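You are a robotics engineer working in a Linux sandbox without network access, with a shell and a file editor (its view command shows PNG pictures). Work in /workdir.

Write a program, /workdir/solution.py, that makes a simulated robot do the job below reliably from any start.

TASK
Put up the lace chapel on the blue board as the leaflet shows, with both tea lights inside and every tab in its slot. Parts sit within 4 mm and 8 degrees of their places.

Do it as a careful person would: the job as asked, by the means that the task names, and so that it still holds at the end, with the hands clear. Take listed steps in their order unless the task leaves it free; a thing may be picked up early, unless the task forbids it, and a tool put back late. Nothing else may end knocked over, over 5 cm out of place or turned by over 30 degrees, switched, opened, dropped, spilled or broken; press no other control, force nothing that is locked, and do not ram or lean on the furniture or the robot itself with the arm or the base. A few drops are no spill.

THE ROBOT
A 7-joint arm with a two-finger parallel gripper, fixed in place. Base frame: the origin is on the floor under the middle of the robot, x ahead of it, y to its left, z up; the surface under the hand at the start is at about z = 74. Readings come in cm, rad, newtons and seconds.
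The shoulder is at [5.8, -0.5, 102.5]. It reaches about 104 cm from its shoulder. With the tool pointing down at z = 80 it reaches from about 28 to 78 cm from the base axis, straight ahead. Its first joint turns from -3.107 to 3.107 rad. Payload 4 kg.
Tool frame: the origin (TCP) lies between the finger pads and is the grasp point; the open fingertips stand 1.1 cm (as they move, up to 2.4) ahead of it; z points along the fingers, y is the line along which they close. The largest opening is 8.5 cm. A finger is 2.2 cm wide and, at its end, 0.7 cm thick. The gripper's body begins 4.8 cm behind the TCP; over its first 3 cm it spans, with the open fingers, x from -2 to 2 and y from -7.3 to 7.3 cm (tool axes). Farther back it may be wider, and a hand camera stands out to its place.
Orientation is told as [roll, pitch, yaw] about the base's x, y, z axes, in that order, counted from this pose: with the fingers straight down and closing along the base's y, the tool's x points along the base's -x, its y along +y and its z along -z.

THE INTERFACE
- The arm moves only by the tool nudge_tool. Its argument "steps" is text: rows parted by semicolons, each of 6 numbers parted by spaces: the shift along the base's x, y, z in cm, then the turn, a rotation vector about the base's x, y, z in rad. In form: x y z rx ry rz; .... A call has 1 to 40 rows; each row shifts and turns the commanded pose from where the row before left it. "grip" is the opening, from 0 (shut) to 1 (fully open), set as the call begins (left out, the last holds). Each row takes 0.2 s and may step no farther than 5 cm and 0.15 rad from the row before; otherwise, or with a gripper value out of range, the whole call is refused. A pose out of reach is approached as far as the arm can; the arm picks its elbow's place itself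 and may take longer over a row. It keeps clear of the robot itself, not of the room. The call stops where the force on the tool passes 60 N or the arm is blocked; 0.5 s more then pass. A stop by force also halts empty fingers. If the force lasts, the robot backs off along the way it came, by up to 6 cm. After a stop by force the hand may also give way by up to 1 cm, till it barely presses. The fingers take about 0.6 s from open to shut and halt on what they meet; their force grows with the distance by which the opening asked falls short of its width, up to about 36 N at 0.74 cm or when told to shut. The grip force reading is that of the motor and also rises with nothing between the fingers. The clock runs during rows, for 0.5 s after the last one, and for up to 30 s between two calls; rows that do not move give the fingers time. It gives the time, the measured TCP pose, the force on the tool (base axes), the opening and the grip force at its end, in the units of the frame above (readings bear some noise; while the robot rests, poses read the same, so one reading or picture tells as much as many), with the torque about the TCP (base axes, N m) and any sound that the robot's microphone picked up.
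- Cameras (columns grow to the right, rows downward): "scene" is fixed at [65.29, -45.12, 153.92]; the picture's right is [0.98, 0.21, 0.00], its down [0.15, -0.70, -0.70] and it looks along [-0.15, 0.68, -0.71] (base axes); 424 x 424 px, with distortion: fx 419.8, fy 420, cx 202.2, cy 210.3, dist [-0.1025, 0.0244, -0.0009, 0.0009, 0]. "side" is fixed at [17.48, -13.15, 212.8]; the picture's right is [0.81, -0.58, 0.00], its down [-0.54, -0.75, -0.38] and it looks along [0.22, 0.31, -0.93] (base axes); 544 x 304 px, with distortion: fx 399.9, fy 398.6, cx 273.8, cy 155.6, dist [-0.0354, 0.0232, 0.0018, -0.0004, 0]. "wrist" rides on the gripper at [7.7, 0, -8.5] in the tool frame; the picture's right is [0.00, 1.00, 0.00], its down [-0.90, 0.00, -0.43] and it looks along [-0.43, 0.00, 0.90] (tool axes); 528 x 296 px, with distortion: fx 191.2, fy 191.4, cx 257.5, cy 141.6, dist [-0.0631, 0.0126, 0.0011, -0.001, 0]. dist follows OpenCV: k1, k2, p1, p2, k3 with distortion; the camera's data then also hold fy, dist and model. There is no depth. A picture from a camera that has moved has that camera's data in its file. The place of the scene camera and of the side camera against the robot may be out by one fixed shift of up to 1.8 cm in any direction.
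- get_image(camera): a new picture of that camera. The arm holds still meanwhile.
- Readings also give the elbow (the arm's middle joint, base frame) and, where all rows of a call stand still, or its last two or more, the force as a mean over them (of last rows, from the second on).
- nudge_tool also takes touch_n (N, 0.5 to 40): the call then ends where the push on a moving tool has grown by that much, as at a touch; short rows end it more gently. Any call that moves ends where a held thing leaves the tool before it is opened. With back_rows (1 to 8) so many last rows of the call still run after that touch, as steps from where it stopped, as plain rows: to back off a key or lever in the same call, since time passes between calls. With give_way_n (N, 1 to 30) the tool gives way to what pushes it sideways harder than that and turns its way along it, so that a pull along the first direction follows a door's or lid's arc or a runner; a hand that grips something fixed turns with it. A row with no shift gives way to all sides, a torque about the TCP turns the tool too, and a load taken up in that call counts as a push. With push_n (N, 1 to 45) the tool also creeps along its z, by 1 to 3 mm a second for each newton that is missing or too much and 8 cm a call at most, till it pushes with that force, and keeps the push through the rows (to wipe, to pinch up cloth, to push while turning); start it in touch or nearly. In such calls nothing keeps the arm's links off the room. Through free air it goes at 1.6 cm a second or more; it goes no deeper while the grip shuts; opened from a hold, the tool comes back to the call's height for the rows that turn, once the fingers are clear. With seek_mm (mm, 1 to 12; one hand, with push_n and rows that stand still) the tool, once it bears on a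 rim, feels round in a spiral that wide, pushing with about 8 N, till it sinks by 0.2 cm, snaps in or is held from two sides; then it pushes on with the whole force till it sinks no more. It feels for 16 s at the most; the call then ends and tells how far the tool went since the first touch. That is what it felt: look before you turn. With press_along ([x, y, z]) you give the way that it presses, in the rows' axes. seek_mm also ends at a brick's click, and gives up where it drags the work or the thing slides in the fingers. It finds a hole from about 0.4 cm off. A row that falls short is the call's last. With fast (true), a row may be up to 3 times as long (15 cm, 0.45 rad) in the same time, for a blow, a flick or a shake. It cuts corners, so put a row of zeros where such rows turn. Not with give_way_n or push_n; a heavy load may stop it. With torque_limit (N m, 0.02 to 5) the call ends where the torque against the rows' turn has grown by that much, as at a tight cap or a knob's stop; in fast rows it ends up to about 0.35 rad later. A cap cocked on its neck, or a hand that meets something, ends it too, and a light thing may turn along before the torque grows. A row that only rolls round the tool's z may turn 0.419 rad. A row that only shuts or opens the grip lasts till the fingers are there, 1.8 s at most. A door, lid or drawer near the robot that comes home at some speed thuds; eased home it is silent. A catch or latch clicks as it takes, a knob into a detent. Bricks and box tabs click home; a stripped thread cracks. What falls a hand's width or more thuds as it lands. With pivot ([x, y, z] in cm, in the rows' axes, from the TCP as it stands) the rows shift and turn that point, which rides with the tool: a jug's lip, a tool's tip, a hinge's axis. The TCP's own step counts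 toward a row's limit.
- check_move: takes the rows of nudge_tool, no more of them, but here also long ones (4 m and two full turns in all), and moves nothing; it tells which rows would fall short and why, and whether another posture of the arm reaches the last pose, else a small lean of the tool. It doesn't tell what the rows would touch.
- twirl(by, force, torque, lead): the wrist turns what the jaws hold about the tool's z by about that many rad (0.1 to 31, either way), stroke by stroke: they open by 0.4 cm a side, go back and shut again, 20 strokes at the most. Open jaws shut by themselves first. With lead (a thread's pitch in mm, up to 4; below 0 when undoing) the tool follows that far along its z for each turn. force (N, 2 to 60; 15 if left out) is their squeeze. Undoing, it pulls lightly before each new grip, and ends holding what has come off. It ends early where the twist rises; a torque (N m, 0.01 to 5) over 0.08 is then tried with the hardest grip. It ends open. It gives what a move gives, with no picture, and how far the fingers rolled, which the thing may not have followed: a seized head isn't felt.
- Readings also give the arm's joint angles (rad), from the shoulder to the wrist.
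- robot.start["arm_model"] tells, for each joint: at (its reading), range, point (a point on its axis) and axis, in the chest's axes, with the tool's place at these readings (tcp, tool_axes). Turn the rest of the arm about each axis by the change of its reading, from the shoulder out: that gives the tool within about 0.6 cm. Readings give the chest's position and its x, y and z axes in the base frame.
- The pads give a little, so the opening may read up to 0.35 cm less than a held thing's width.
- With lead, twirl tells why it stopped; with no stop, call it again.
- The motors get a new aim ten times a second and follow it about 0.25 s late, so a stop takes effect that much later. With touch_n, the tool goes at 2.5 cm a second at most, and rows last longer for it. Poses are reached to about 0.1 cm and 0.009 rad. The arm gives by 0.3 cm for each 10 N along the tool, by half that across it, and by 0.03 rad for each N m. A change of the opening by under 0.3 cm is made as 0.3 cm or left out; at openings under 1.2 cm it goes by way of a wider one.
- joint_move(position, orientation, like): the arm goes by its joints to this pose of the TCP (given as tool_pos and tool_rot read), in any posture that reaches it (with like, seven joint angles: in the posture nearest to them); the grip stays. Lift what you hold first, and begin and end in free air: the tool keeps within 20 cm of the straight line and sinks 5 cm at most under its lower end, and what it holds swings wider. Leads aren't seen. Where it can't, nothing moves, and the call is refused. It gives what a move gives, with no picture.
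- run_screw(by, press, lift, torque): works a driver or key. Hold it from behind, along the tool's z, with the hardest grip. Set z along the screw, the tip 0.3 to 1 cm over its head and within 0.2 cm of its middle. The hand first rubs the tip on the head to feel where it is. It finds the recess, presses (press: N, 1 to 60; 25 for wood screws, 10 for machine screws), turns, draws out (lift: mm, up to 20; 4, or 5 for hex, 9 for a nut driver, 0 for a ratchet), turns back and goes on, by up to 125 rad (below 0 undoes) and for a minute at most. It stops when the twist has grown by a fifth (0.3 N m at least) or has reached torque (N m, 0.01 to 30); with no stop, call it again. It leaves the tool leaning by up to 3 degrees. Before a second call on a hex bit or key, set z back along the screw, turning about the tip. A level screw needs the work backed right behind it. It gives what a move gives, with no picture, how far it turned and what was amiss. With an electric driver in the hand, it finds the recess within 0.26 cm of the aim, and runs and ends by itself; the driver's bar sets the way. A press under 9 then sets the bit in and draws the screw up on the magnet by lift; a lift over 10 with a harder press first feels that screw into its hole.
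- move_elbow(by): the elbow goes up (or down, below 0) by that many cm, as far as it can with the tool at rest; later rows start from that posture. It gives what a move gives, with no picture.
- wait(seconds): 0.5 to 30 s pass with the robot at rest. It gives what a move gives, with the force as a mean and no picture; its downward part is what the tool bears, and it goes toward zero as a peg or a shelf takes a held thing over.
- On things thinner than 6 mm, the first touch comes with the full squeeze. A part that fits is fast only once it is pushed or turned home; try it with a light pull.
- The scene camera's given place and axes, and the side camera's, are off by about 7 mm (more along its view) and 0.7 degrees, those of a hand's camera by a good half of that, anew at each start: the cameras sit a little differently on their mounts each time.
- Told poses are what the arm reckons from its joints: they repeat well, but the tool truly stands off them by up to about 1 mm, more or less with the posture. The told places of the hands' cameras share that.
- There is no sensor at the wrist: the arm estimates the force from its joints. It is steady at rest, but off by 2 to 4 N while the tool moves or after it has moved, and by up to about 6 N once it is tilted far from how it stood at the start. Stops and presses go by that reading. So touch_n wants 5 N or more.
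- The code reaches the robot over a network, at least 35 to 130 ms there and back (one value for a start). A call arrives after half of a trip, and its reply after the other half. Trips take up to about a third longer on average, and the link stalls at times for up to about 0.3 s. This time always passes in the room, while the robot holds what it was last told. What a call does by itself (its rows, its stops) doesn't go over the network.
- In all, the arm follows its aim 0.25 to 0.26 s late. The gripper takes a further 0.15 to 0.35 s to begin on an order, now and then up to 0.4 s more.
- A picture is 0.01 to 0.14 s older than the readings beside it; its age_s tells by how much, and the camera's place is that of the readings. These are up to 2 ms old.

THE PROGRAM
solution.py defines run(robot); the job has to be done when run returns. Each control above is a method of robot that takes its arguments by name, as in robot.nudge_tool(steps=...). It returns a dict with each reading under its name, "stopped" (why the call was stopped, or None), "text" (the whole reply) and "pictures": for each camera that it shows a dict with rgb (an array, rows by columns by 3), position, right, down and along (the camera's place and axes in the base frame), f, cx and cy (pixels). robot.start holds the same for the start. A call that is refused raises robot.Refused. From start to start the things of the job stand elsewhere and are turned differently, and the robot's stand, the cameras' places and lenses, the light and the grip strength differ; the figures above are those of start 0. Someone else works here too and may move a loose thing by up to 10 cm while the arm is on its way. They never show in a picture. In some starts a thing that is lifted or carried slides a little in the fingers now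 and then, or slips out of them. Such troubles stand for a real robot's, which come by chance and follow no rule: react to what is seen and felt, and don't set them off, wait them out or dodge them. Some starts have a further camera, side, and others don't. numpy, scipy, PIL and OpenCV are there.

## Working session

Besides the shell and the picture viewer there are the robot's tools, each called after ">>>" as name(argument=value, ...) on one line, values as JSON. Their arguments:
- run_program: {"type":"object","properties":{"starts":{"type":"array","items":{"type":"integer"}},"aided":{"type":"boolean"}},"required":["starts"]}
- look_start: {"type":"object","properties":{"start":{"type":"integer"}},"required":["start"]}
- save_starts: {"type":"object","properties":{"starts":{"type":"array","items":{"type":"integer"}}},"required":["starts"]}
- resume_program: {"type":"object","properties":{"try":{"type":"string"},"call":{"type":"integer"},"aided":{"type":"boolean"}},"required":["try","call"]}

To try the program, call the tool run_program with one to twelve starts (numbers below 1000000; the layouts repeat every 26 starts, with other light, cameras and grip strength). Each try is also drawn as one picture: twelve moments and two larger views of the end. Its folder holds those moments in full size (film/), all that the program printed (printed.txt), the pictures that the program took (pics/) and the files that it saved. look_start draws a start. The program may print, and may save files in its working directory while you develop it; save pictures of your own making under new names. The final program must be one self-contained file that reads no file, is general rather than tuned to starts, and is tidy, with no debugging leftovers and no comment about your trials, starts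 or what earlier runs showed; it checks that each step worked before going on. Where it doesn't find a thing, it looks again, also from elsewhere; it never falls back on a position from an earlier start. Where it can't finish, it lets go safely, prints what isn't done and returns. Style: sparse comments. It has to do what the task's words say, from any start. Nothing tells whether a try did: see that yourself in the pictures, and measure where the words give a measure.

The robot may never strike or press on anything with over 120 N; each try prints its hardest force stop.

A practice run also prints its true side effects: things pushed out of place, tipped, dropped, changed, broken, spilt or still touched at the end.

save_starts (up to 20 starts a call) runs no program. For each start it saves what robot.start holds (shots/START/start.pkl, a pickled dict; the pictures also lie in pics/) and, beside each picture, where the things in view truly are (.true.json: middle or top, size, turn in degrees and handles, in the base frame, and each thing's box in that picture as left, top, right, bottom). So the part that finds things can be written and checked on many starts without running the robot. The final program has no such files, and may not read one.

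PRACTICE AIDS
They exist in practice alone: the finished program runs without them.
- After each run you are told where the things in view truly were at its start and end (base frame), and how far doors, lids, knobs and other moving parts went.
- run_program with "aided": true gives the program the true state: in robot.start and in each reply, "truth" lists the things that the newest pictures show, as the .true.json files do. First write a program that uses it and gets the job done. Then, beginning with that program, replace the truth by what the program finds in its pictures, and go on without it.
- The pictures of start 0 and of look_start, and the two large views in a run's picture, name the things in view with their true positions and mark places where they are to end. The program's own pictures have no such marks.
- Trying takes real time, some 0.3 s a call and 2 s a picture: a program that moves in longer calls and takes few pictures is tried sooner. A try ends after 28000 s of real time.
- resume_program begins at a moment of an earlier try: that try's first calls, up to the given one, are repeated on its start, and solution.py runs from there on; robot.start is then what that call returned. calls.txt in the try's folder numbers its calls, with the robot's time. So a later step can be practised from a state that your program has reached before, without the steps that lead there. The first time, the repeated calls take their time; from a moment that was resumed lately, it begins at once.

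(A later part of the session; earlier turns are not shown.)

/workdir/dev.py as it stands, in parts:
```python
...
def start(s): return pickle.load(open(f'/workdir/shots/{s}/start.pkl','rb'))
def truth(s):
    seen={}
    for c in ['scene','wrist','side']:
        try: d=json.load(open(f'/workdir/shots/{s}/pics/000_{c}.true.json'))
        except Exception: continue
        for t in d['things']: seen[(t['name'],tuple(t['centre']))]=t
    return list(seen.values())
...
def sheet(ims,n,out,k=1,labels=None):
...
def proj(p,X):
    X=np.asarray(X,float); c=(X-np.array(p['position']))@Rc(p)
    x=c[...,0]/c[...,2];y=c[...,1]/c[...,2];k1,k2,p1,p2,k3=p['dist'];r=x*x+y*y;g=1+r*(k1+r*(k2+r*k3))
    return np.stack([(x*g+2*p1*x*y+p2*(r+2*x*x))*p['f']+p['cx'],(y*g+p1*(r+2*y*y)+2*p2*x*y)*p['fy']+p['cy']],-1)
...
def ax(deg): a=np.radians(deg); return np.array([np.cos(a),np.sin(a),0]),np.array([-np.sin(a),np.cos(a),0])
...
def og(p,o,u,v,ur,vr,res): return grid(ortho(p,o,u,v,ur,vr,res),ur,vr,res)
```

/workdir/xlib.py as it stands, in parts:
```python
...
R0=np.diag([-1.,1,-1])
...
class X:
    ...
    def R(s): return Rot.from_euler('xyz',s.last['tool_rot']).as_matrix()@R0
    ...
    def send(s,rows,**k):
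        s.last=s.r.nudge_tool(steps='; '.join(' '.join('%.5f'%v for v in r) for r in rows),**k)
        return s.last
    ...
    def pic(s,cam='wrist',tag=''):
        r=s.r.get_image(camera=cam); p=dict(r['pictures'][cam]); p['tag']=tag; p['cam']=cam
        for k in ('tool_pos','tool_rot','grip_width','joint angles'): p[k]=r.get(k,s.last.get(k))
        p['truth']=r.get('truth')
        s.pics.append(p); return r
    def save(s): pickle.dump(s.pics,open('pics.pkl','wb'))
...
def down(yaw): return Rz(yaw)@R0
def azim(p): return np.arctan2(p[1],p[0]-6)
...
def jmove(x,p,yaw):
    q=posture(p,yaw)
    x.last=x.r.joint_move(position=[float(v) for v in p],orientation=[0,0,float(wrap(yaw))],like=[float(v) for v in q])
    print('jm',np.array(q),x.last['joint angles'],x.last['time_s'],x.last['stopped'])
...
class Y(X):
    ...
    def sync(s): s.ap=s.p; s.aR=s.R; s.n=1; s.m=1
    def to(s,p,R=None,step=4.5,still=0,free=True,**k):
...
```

View /workdir/v/a.png

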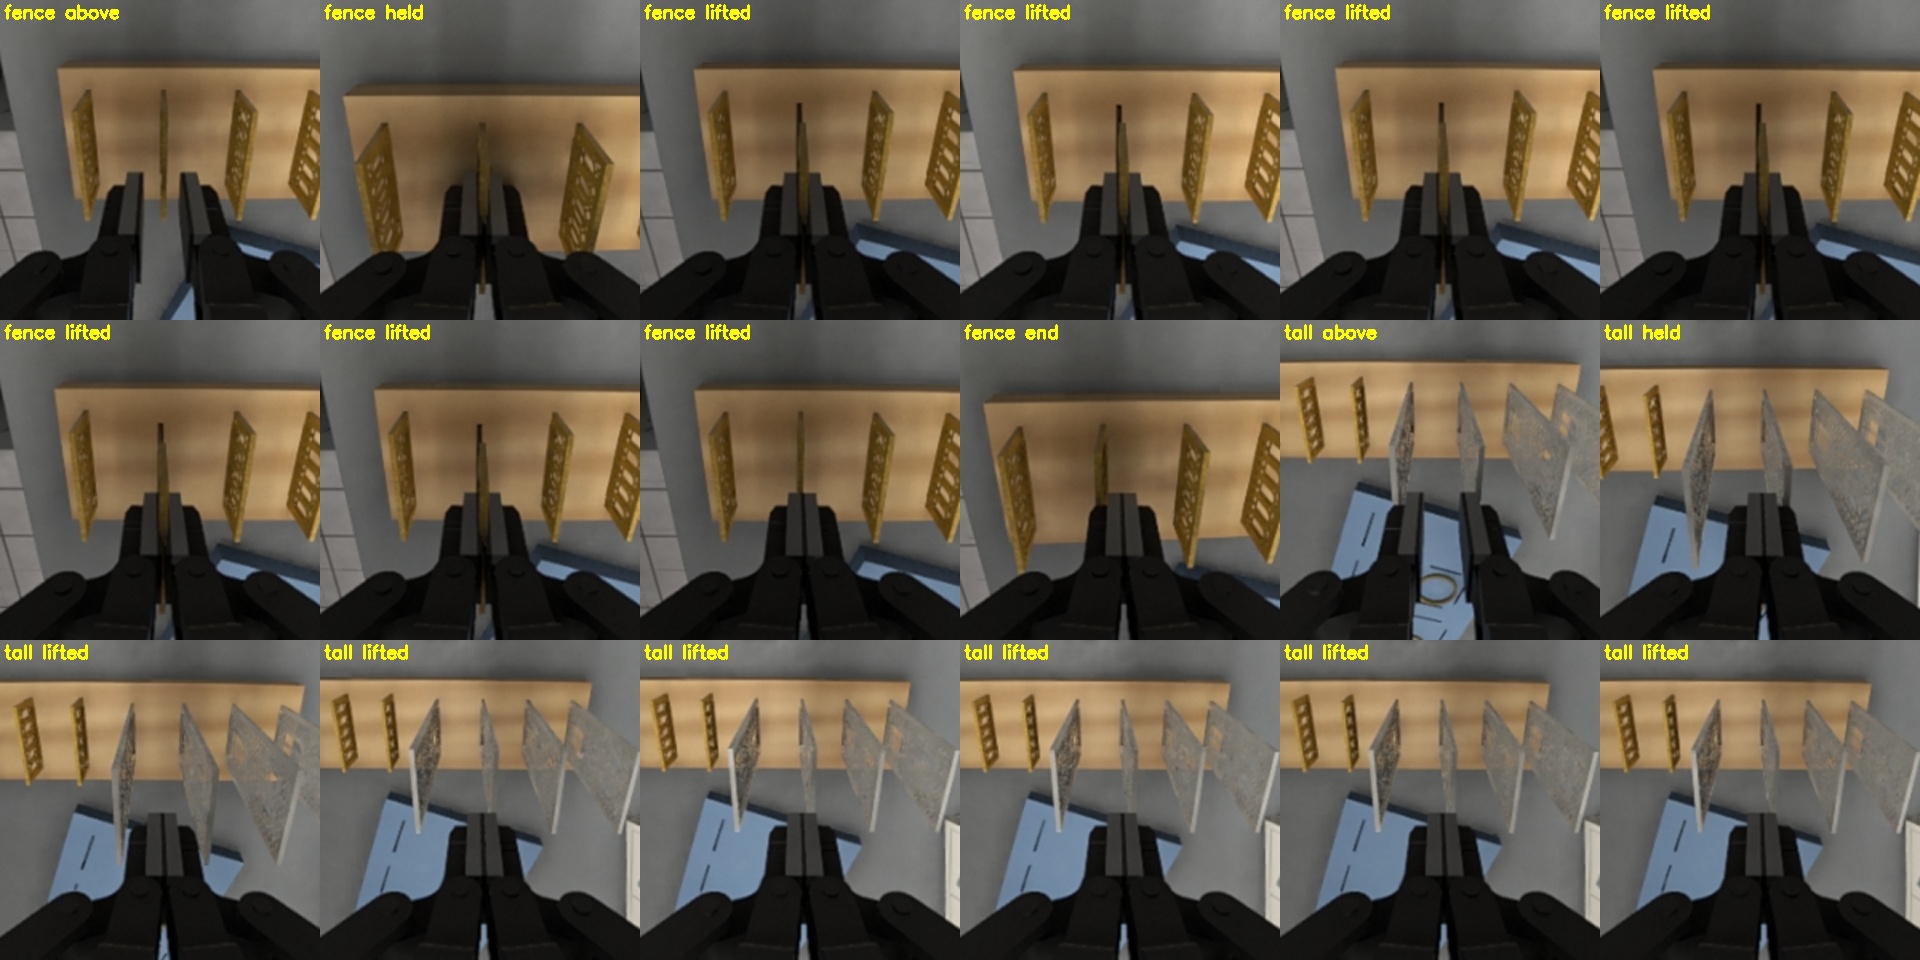

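View /workdir/v/b.png

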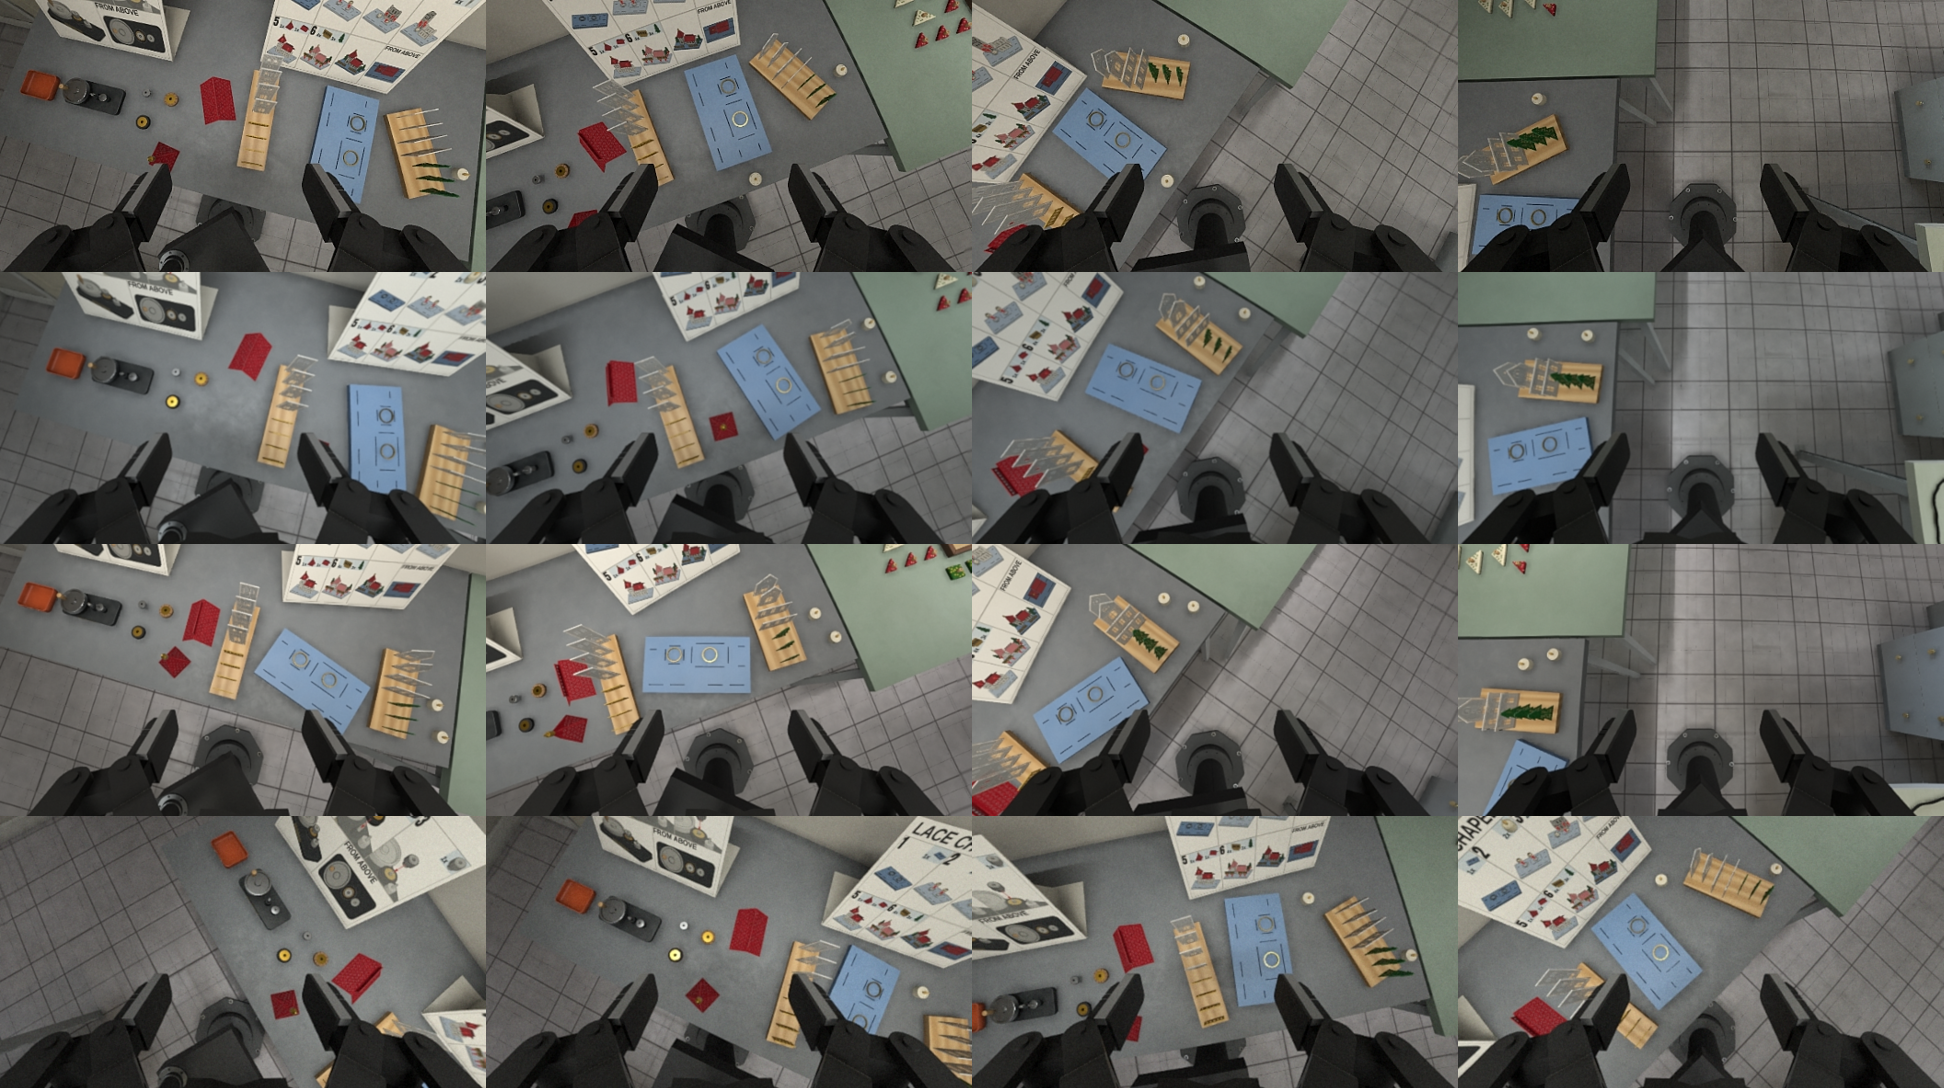

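```bash
cd /workdir && python3 -c "
from dev import *
from xlib import Rot,R0
P=pickle.load(open('runs/008_start7/pics.pkl','rb'))
S=[]
for i in (8,10,31,32,38,43):
    p=P[i]; R=Rot.from_euler('xyz',p['tool_rot']).as_matrix()@R0; o=np.array(p['tool_pos'])
    c=R.T@(np.array(p['position'])-o); print(i,c)
    u=R[:,0] if abs(c[1])>abs(c[0]) else R[:,1]
    S.append(og(p,o,u,-R[:,2],(-13,13),(-10,22),24))
sheet(S,3,'v/a.png')
"
```

```text
8 [-0.096 20.018  6.631]
10 [19.985 -0.182  6.619]
31 [20.044 -0.097  3.224]
32 [-0.135 15.305 19.892]
38 [19.939  0.115  4.56 ]
43 [ 0.009 19.959  0.471]
```

View /workdir/v/a.png

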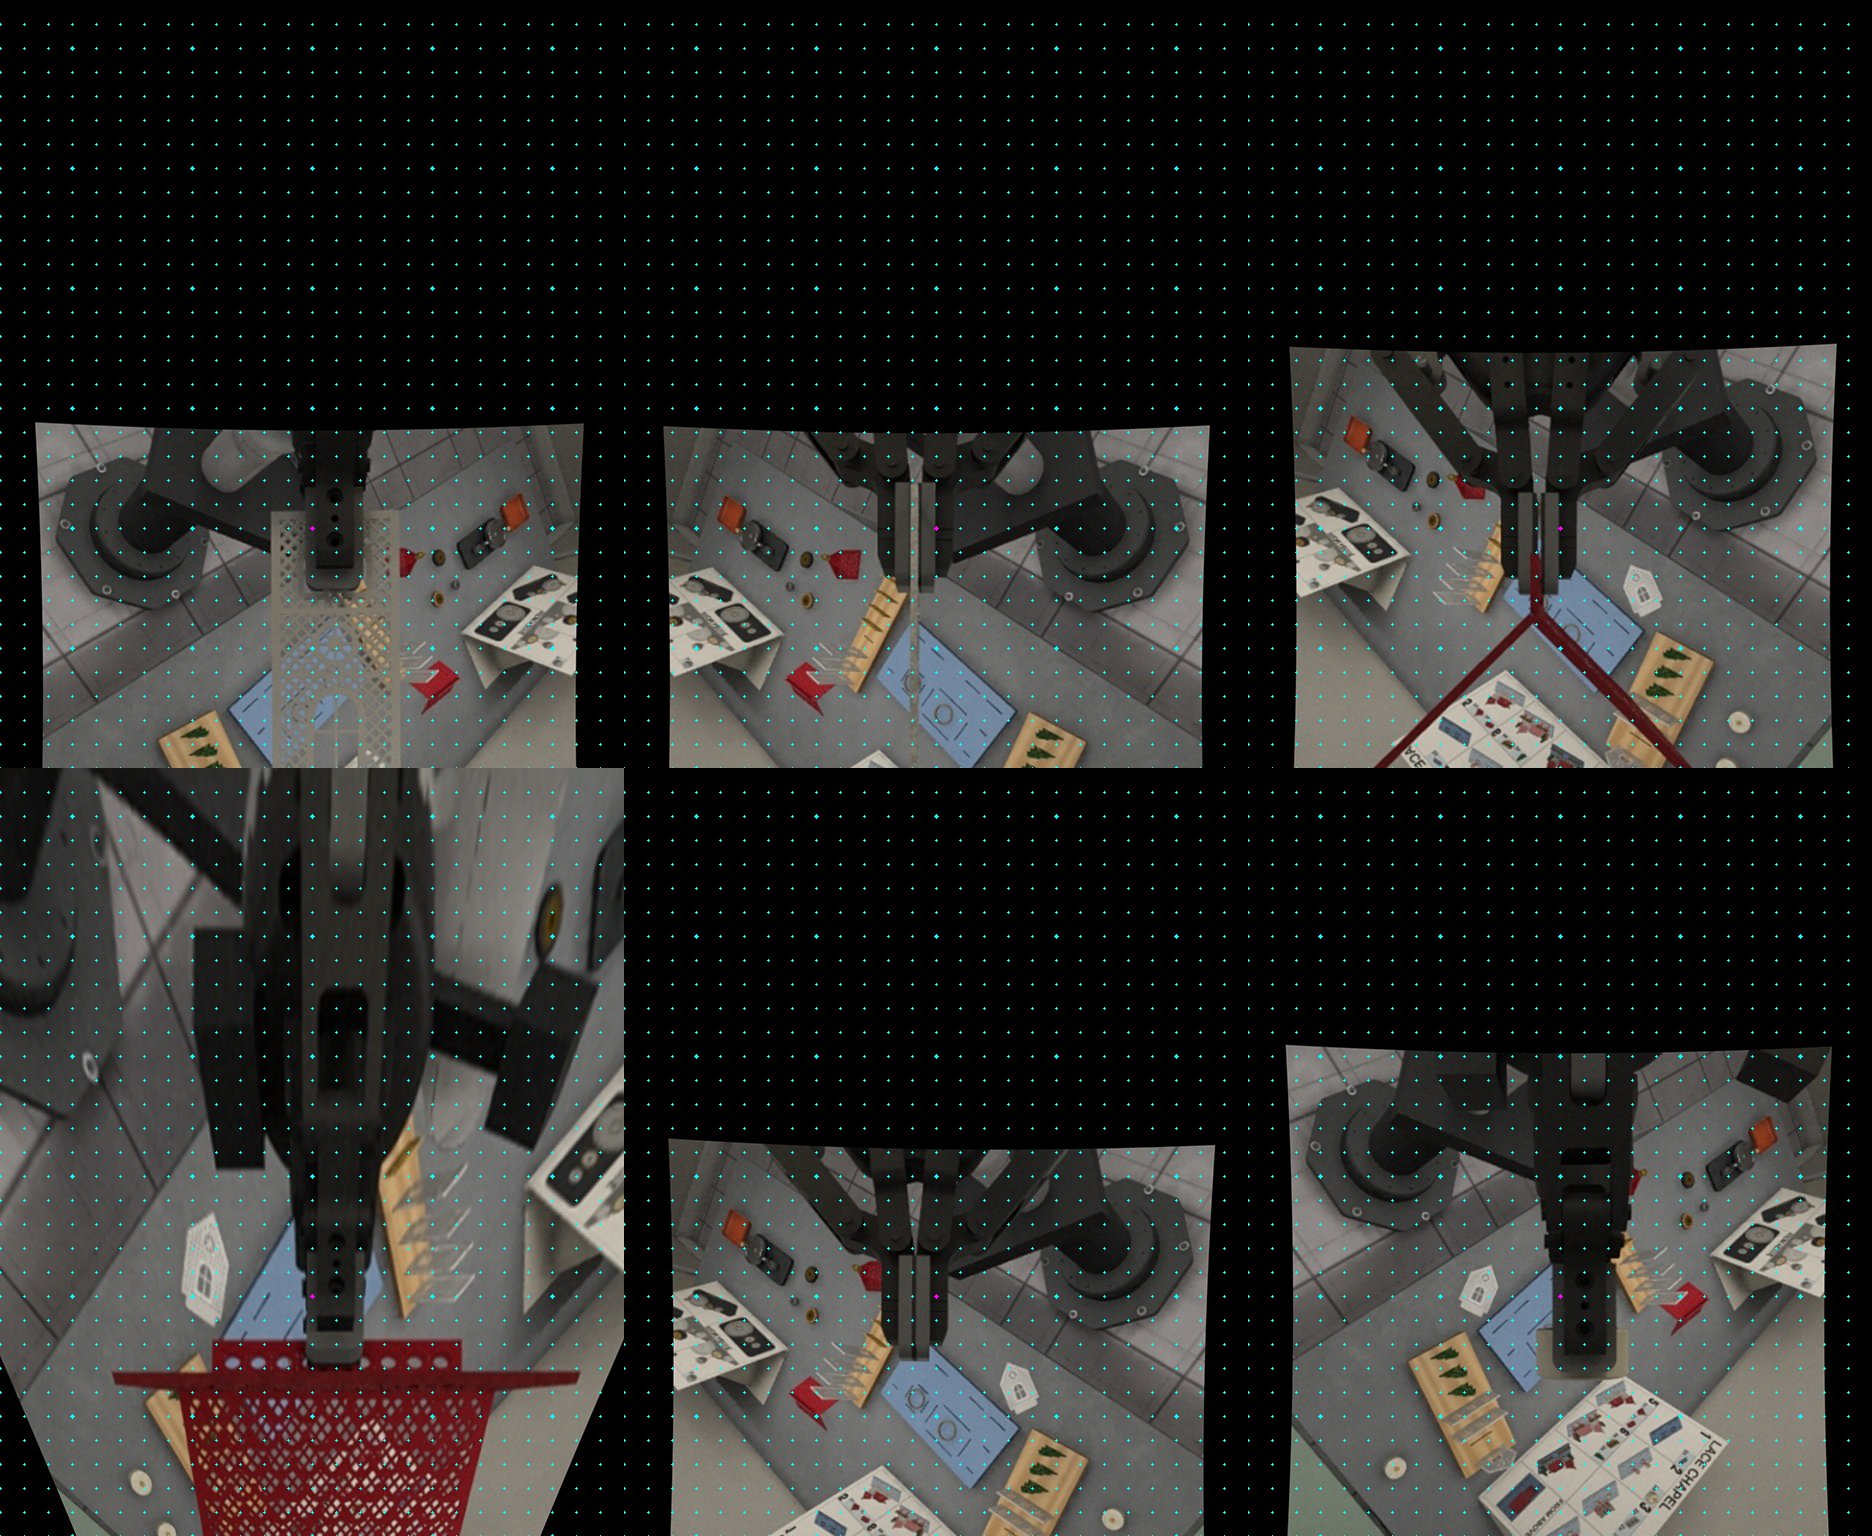

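```bash
cd /workdir && cat > body.py <<'EOF'
def run(robot):
    x=Y(robot); c=robot.start['pictures']['scene']
    q=x.p+[0,0,12]; jmove(x,q,azim(q)+np.pi); x.sync()
    al=np.array(c['along']); o=np.array(c['position'])+al*40
    rad=o-[6,0,102]; rad/=np.linalg.norm(rad)
    z=np.array(c['down'])*.8+rad; z-=al*(z@al); z/=np.linalg.norm(z)
    Rs=[]
    for k in range(4):
        xx=Rot.from_rotvec(z*k*np.pi/2).apply(al); Rs.append(Rot.from_matrix(np.c_[xx,np.cross(z,xx),z]).as_matrix())
    k0=int(np.argmax([np.trace(R.T@x.R) for R in Rs]))
    for k in (0,-1,0,1):
        x.to(o+z*10,Rs[(k0+k)%4],grip=.12); x.pic('scene'); print(x.p-o-z*10)
        x.to(x.ap,grip=.6,still=2); x.pic('scene')
    x.to([45,0,115],down(np.pi))
    x.send([[4,0,0,0,0,0]]*12); print(x.last['text'],x.last['stopped'],x.last.keys())
    x.send([[-4,0,0,0,0,0]]*1); print(x.p)
    x.save()
EOF
cat xlib.py body.py > solution.py
```

```text
(no output)
```

>>> run_program(starts=[7], aided=true)

```text
start 7: the program ran to its end; ended at 34 s after 20 calls; force stops 0; side effects: none; picture: runs/011_start7/film.png
truly, at the start (base frame, cm): blue slotted board middle [45.7, 26.4, 75.1], turned -40.0 degrees; lace fence middle [18.8, 32.9, 76.8], turned -45.0 degrees; lace fence middle [21.4, 35.6, 76.8], turned -45.0 degrees; lace fence middle [24.1, 38.3, 76.8], turned -45.0 degrees; lace fence middle [26.8, 41.0, 76.8], turned -45.0 degrees; tall lace wall middle [29.5, 43.8, 81.1], turned -45.0 degrees; tall lace wall middle [32.2, 46.5, 81.1], turned -45.0 degrees; tall lace wall middle [34.9, 49.2, 81.1], turned -45.0 degrees; tall lace wall middle [37.5, 51.9, 81.1], turned -45.0 degrees; lace fir middle [58.0, 2.8, 79.2], turned -53.0 degrees; lace fir middle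 [61.1, 5.1, 79.2], turned -53.0 degrees; lace fir middle [64.1, 7.4, 79.2], turned -53.0 degrees; long lace wall middle [67.2, 9.6, 77.9], turned -53.0 degrees; long lace wall middle [70.2, 11.9, 77.9], turned -53.0 degrees; lace gable middle [73.3, 14.2, 79.9], turned -53.0 degrees; lace gable middle [76.3, 16.4, 79.9], turned -53.0 degrees
truly, at the end (base frame, cm): blue slotted board middle [45.7, 26.4, 75.1], turned -40.0 degrees; lace fence middle [18.8, 32.9, 76.8], turned -45.0 degrees; lace fence middle [21.4, 35.6, 76.8], turned -45.0 degrees; lace fence middle [24.1, 38.3, 76.8], turned -45.0 degrees; lace fence middle [26.8, 41.0, 76.8], turned -45.0 degrees; tall lace wall middle [29.5, 43.8, 81.1], turned -45.0 degrees; tall lace wall middle [32.2, 46.5, 81.1], turned -45.0 degrees; tall lace wall middle [34.9, 49.2, 81.1], turned -45.0 degrees; tall lace wall middle [37.5, 51.9, 81.1], turned -45.0 degrees; lace fir middle [58.0, 2.8, 79.2], turned -53.0 degrees; lace fir middle [61.1, 5.1, 79.2], turned -53.0 degrees; lace fir middle [64.1, 7.4, 79.2], turned -53.0 degrees; long lace wall middle [67.2, 9.6, 77.9], turned -53.0 degrees; long lace wall middle [70.2, 11.9, 77.9], turned -53.0 degrees; lace gable middle [73.3, 14.2, 79.9], turned -53.0 degrees; lace gable middle [76.3, 16.4, 79.9], turned -53.0 degrees
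jm [ 1.238  0.307  0.     1.28   0.     1.555 -0.   ] [1.243, 0.305, 0.01, 1.283, -0.002, 1.553, 0.005] 6.2 None
[0.042 0.154 0.064]
[ 0.012 -0.066  0.034]
[ 0.022 -0.026  0.024]
[ 0.012 -0.076  0.134]
time_s: 32.6
tool_pos: [64.22, -0.11, 114.99]
tool_rot: [0.0, -0.004, 3.141]
force: [-3.5, -0.5, -1.6]
moment: [-0.13, -0.47, -0.05]
grip_width: 5.12
finger_force: 0.1
joint angles: [0.054, 0.801, 0.358, 0.305, -0.288, 2.053, 0.065]
elbow: [36.4, 1.09, 131.61]
out of reach, approached as far as the arm can: row 5 (row 5: joint 6 at its end (1 is at the shoulder); short by 0.8 cm and 0.0 rad)
joints allow a turn about the tool's z of: [3.142, -2.967]
chest position: [-0.01, -0.0, 102.48]
chest axes: [[1.0, 0.0, 0.0], [0.0, 1.0, 0.0], [0.0, 0.0, 1.0]] None dict_keys(['stopped', 'text', 'time_s', 'tool_pos', 'tool_rot', 'force', 'moment', 'grip_width', 'finger_force', 'joint angles', 'elbow', 'out of reach, approached as far as the arm can', "joints allow a turn about the tool's z of", 'chest position', 'chest axes', 'truth', 'pictures'])
[ 60.26  -0.05 115.03]
```

```bash
cd /workdir && python3 -c "
from dev import *
from xlib import Rot,R0
P=pickle.load(open(sorted(glob.glob('runs/*_start7'))[-1]+'/pics.pkl','rb'))
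S=[]
for i in (0,2,6,1,3,7):
    p=P[i]; R=Rot.from_euler('xyz',p['tool_rot']).as_matrix()@R0; o=np.array(p['tool_pos'])
    c=R.T@(np.array(p['position'])-o); print(i,c)
    u=R[:,0] if abs(c[1])>abs(c[0]) else R[:,1]
    p['rgb']=(255*(p['rgb']/255)**.6).astype(np.uint8)
    S.append(og(p,o,u,-R[:,2],(-13,13),(-5,27),24))
sheet(S,3,'v/a.png')
"
```

```text
0 [ -0.281  39.969 -10.174]
2 [-39.903  -0.072 -10.145]
6 [ 39.83   -0.082 -10.051]
1 [ -0.182  39.918 -10.082]
3 [-39.886   0.017 -10.099]
7 [ 39.906   0.011 -10.004]
```

View /workdir/v/a.png

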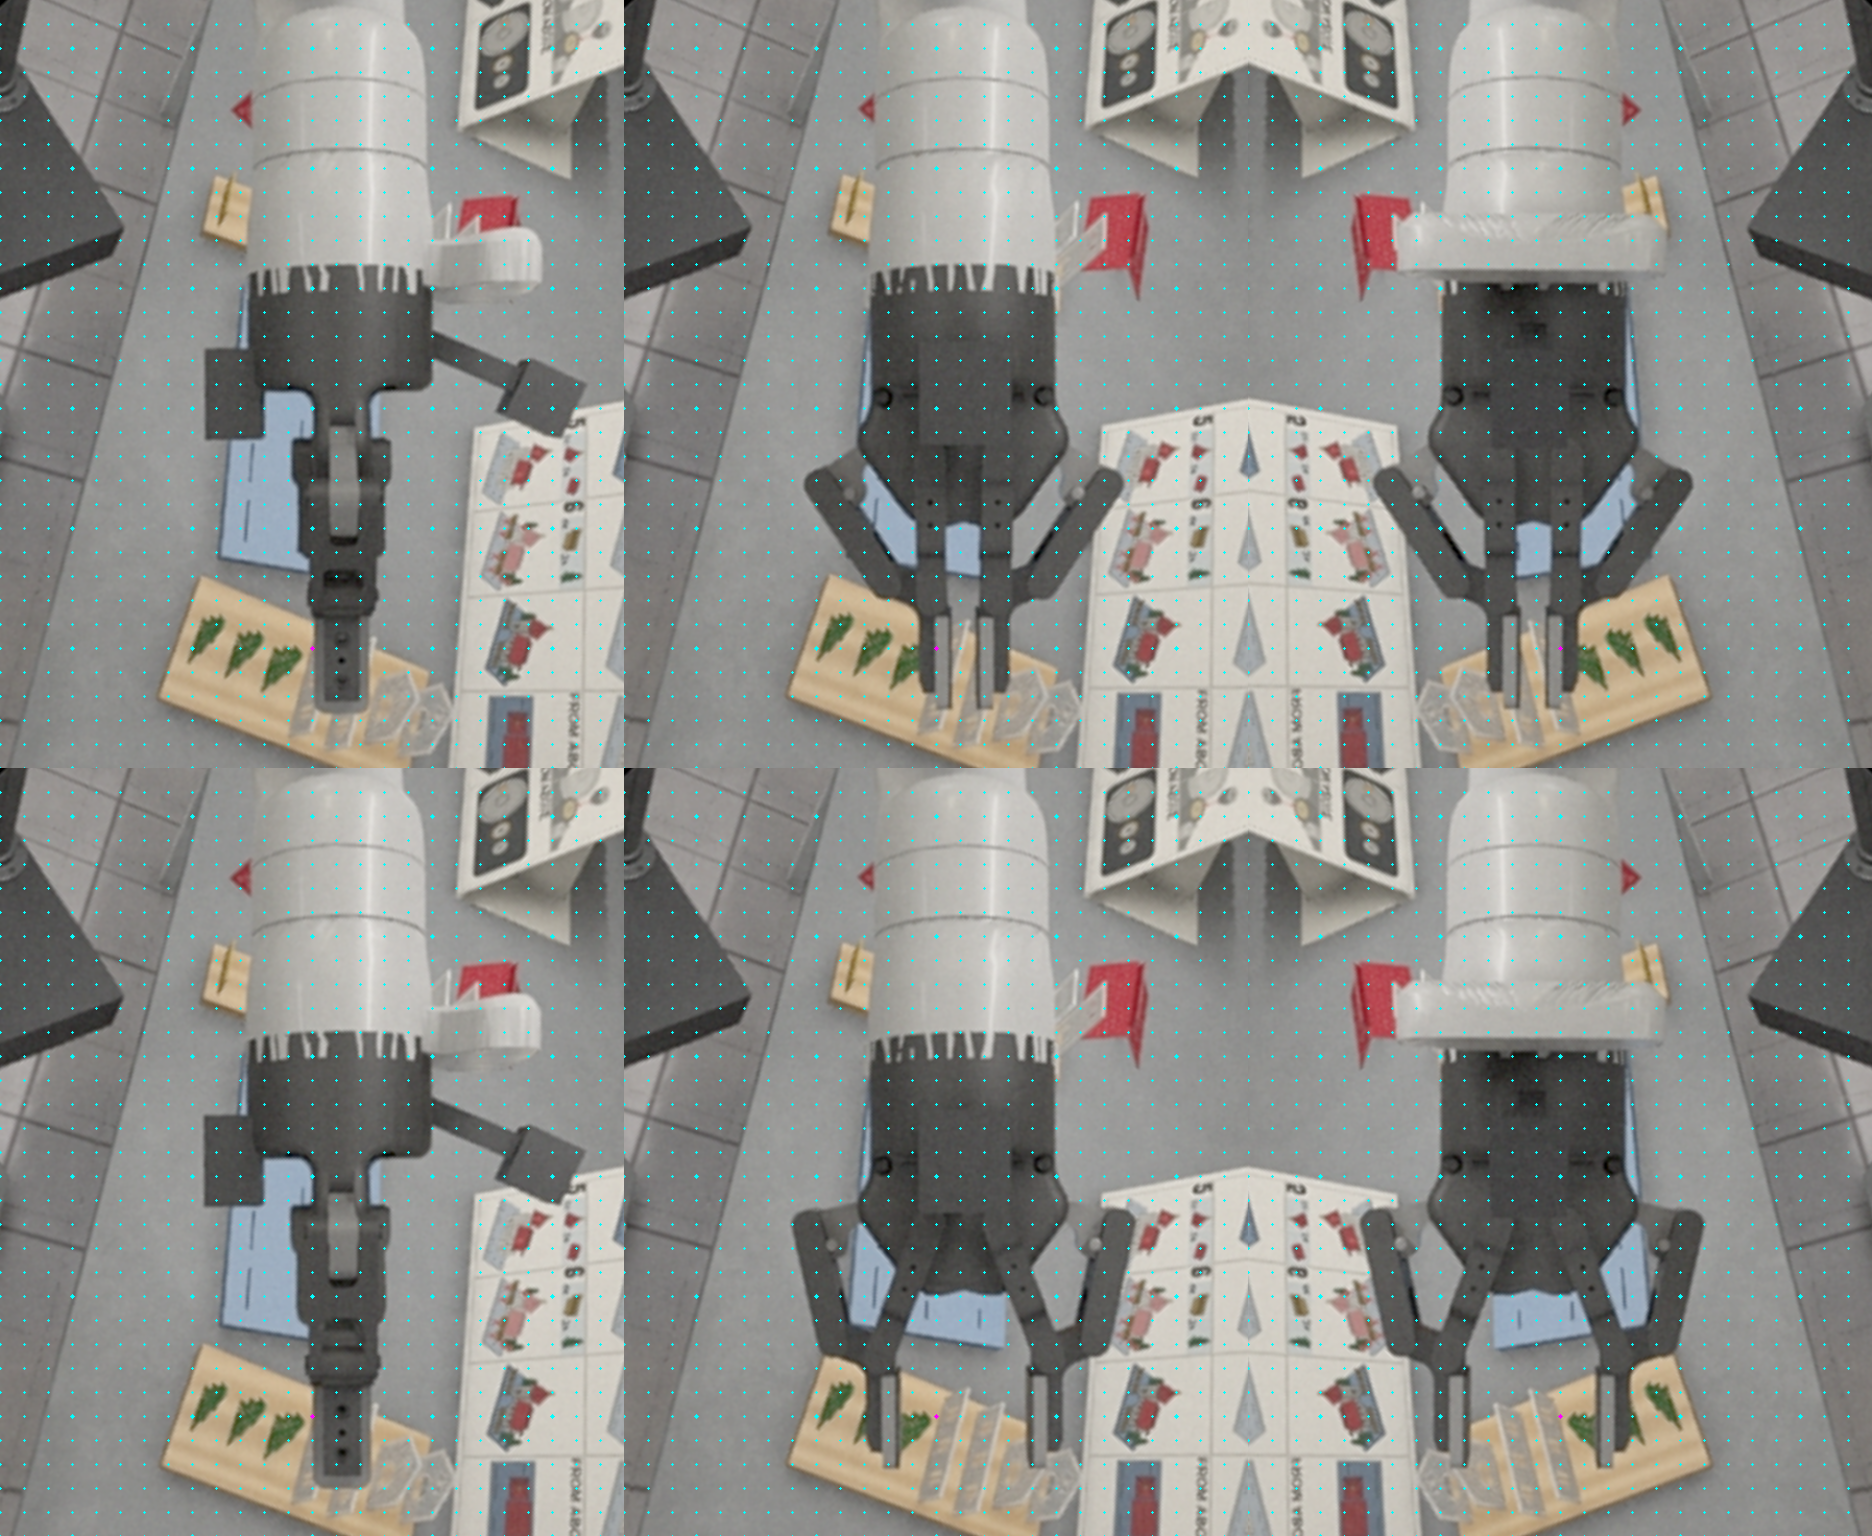

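```bash
cd /workdir && cat > t1.py <<'EOF'
from dev import *
def grey(rgb):
    v=cv2.blur(rgb.astype(np.float32),(5,5))[::3,::3].reshape(-1,3); v=v[(v.mean(1)>55)&(v.max(1)<240)]; c=v/v.mean(1,keepdims=True); m=np.ones(3)
    for r in (.2,.12,.08,.05): k=np.linalg.norm(c-m,axis=1)<r; m=np.median(c[k],0)
    return m,np.median(v[k].mean(1))
zs=set(); ims=[]
for s in range(26):
    st=start(s); p=st['pictures']['wrist']; m,L=grey(p['rgb']); im=cv2.blur(p['rgb'].astype(np.float32),(3,3))/m; T=truth(s)
    def col(X):
        uv=proj(p,np.array(X)).round().astype(int); ok=(uv[:,0]>=0)&(uv[:,0]<528)&(uv[:,1]>=0)&(uv[:,1]<296)
        if not ok.any(): return ' '*17
        c=np.median(im[uv[ok,1],uv[ok,0]],0); return '%5.2f %5.2f %4.2f|'%((c[0]-c[2])/c.sum(),(c[0]-c[1])/c.sum(),c.mean()/L)
    b=[t for t in T if 'board' in t['name']][0]; u,v=ax(b['yaw']); c=np.array(b['centre'])+[0,0,.7]; zs.add(b['foot_top_z'][0])
    F=[t for t in T if 'fence' in t['name']]
    print(s,m,int(L),'board',col([c+u*a-v*3.5 for a in range(-14,15)]),'wood',col([np.array(t['centre'])-[0,0,1]+ax(t['yaw'])[0]*e*3.5 for t in F for e in (-1,1)]),'table',col([c+u*a+v*e*11-[0,0,1.8] for a in range(-14,15) for e in(-1,1)]),np.round(st['tool_pos']),st['chest position'][2],'noise %.1f'%(np.median(abs(p['rgb'][...,1]-cv2.medianBlur(p['rgb'][...,1],3).astype(float)))))
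    ims.append(np.clip(p['rgb']/m*110/L,0,255).astype(np.uint8))
print(zs); sheet(ims,5,'v/a.png',.74,list(range(26)))
EOF
python3 t1.py
```

```text
0 [1.031 1.011 0.962] 92 board -0.14 -0.06 1.33| wood  0.26  0.09 0.64| table -0.02 -0.01 0.95| [ 44.  15. 106.] 102.49 noise 1.0
1 [0.974 1.006 1.018] 116 board -0.12 -0.05 1.34| wood  0.14  0.07 1.39| table -0.02 -0.01 1.05| [ 32. -34.  99.] 102.48 noise 0.0
2 [0.978 1.009 1.009] 111 board -0.12 -0.05 1.16| wood  0.15  0.07 1.32| table -0.01 -0.00 0.91| [ 45.  24. 108.] 102.48 noise 0.0
3 [1.023 1.008 0.977] 108 board -0.13 -0.06 1.24| wood  0.15  0.06 1.33| table -0.02 -0.01 0.94| [ 35.  30. 105.] 102.47 noise 0.0
4 [0.991 1.014 0.995] 94 board -0.13 -0.06 1.26| wood  0.17  0.07 1.30| table -0.05 -0.05 1.16| [54.  7. 98.] 102.46 noise 1.0
5 [1.028 1.001 0.968] 120 board -0.12 -0.05 1.15| wood  0.14  0.07 1.11| table -0.01 -0.00 0.96| [ 34.  29. 102.] 102.48 noise 1.0
6 [1.029 1.005 0.97 ] 115 board -0.14 -0.06 1.28| wood  0.18  0.08 0.50| table -0.04 -0.02 1.03| [ 47.   0. 108.] 102.47 noise 0.0
7 [1.025 1.008 0.966] 134 board  0.03  0.01 0.26| wood  0.19  0.08 1.07| table -0.00 -0.00 0.98| [20. 42. 99.] 102.48 noise 1.0
8 [1.021 1.006 0.975] 119 board -0.12 -0.05 1.34| wood  0.14  0.06 1.18| table -0.01 -0.00 1.00| [ 28. -35. 105.] 102.47 noise 1.0
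9 [1.024 1.007 0.969] 110 board -0.12 -0.05 1.30| wood  0.16  0.07 1.26| table -0.05 -0.02 1.12| [ 42.  11. 104.] 102.47 noise 0.0
10 [1.044 1.012 0.944] 108 board -0.12 -0.05 1.30| wood  0.16  0.07 1.27| table -0.00 -0.00 1.02| [ 45.  -6. 107.] 102.51 noise 0.0
11 [1.018 1.017 0.963] 105 board -0.13 -0.06 1.27| wood  0.13  0.06 0.88| table -0.01 -0.01 1.04| [ 36.  28. 101.] 102.47 noise 1.0
12 [1.07  1.009 0.927] 104 board -0.14 -0.06 1.24| wood  0.14  0.06 1.17| table -0.01 -0.01 0.92| [ 45.  11. 107.] 102.48 noise 1.0
13 [1.002 1.009 0.99 ] 102 board -0.12 -0.05 1.25| wood  0.14  0.07 1.25| table -0.00 -0.00 0.94| [ 49. -17. 104.] 102.47 noise 1.0
14 [1.015 1.003 0.982] 103 board -0.12 -0.06 1.27| wood  0.14  0.07 1.31| table -0.03 -0.01 1.03| [ 45. -11. 106.] 102.46 noise 0.0
15 [0.987 1.001 1.013] 125 board -0.12 -0.05 1.19| wood  0.16  0.08 1.17| table -0.00 -0.00 0.93| [ 46.  -4. 103.] 102.48 noise 0.0
16 [0.979 1.003 1.018] 129 board -0.11 -0.05 1.23| wood  0.11  0.04 1.05| table -0.03 -0.01 0.94| [ 45.  10. 106.] 102.47 noise 1.0
17 [0.998 1.009 0.996] 122 board -0.13 -0.06 1.34| wood  0.17  0.08 1.38| table -0.01 -0.01 1.04| [ 45.  11. 104.] 102.48 noise 0.0
18 [1.009 1.007 0.983] 152 board -0.12 -0.05 1.24| wood  0.14  0.07 1.22| table -0.01 -0.00 0.95| [ 26.  38. 104.] 102.48 noise 0.0
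19 [1.045 1.001 0.953] 122 board -0.12 -0.05 1.22| wood  0.16  0.08 1.16| table -0.00 -0.00 0.94| [ 37.  35. 103.] 102.47 noise 0.0
20 [1.014 1.007 0.982] 130 board -0.13 -0.06 1.26| wood                   table -0.02 -0.01 0.96| [54.  2. 99.] 102.5 noise 1.0
21 [1.05  1.011 0.938] 116 board -0.12 -0.05 1.17| wood  0.14  0.06 1.32| table -0.01 -0.00 0.94| [ 38.  25. 108.] 102.5 noise 0.0
22 [1.026 1.009 0.965] 107 board -0.12 -0.05 1.28| wood  0.14  0.07 1.29| table -0.00 -0.00 0.99| [ 49.   6. 107.] 102.49 noise 0.0
23 [1.051 1.002 0.953] 125 board -0.13 -0.06 1.27| wood  0.14  0.06 1.30| table -0.02 -0.01 0.96| [ 14.  35. 109.] 102.48 noise 1.0
24 [1.019 1.006 0.975] 83 board -0.12 -0.05 1.26| wood  0.20  0.08 1.19| table -0.00  0.00 0.94| [ 46. -28. 104.] 102.47 noise 0.0
25 [0.992 1.015 0.992] 132 board -0.12 -0.05 1.24| wood  0.18  0.08 1.19| table -0.02 -0.01 1.00| [32. 31. 98.] 102.49 noise 1.0
{74.0}
```

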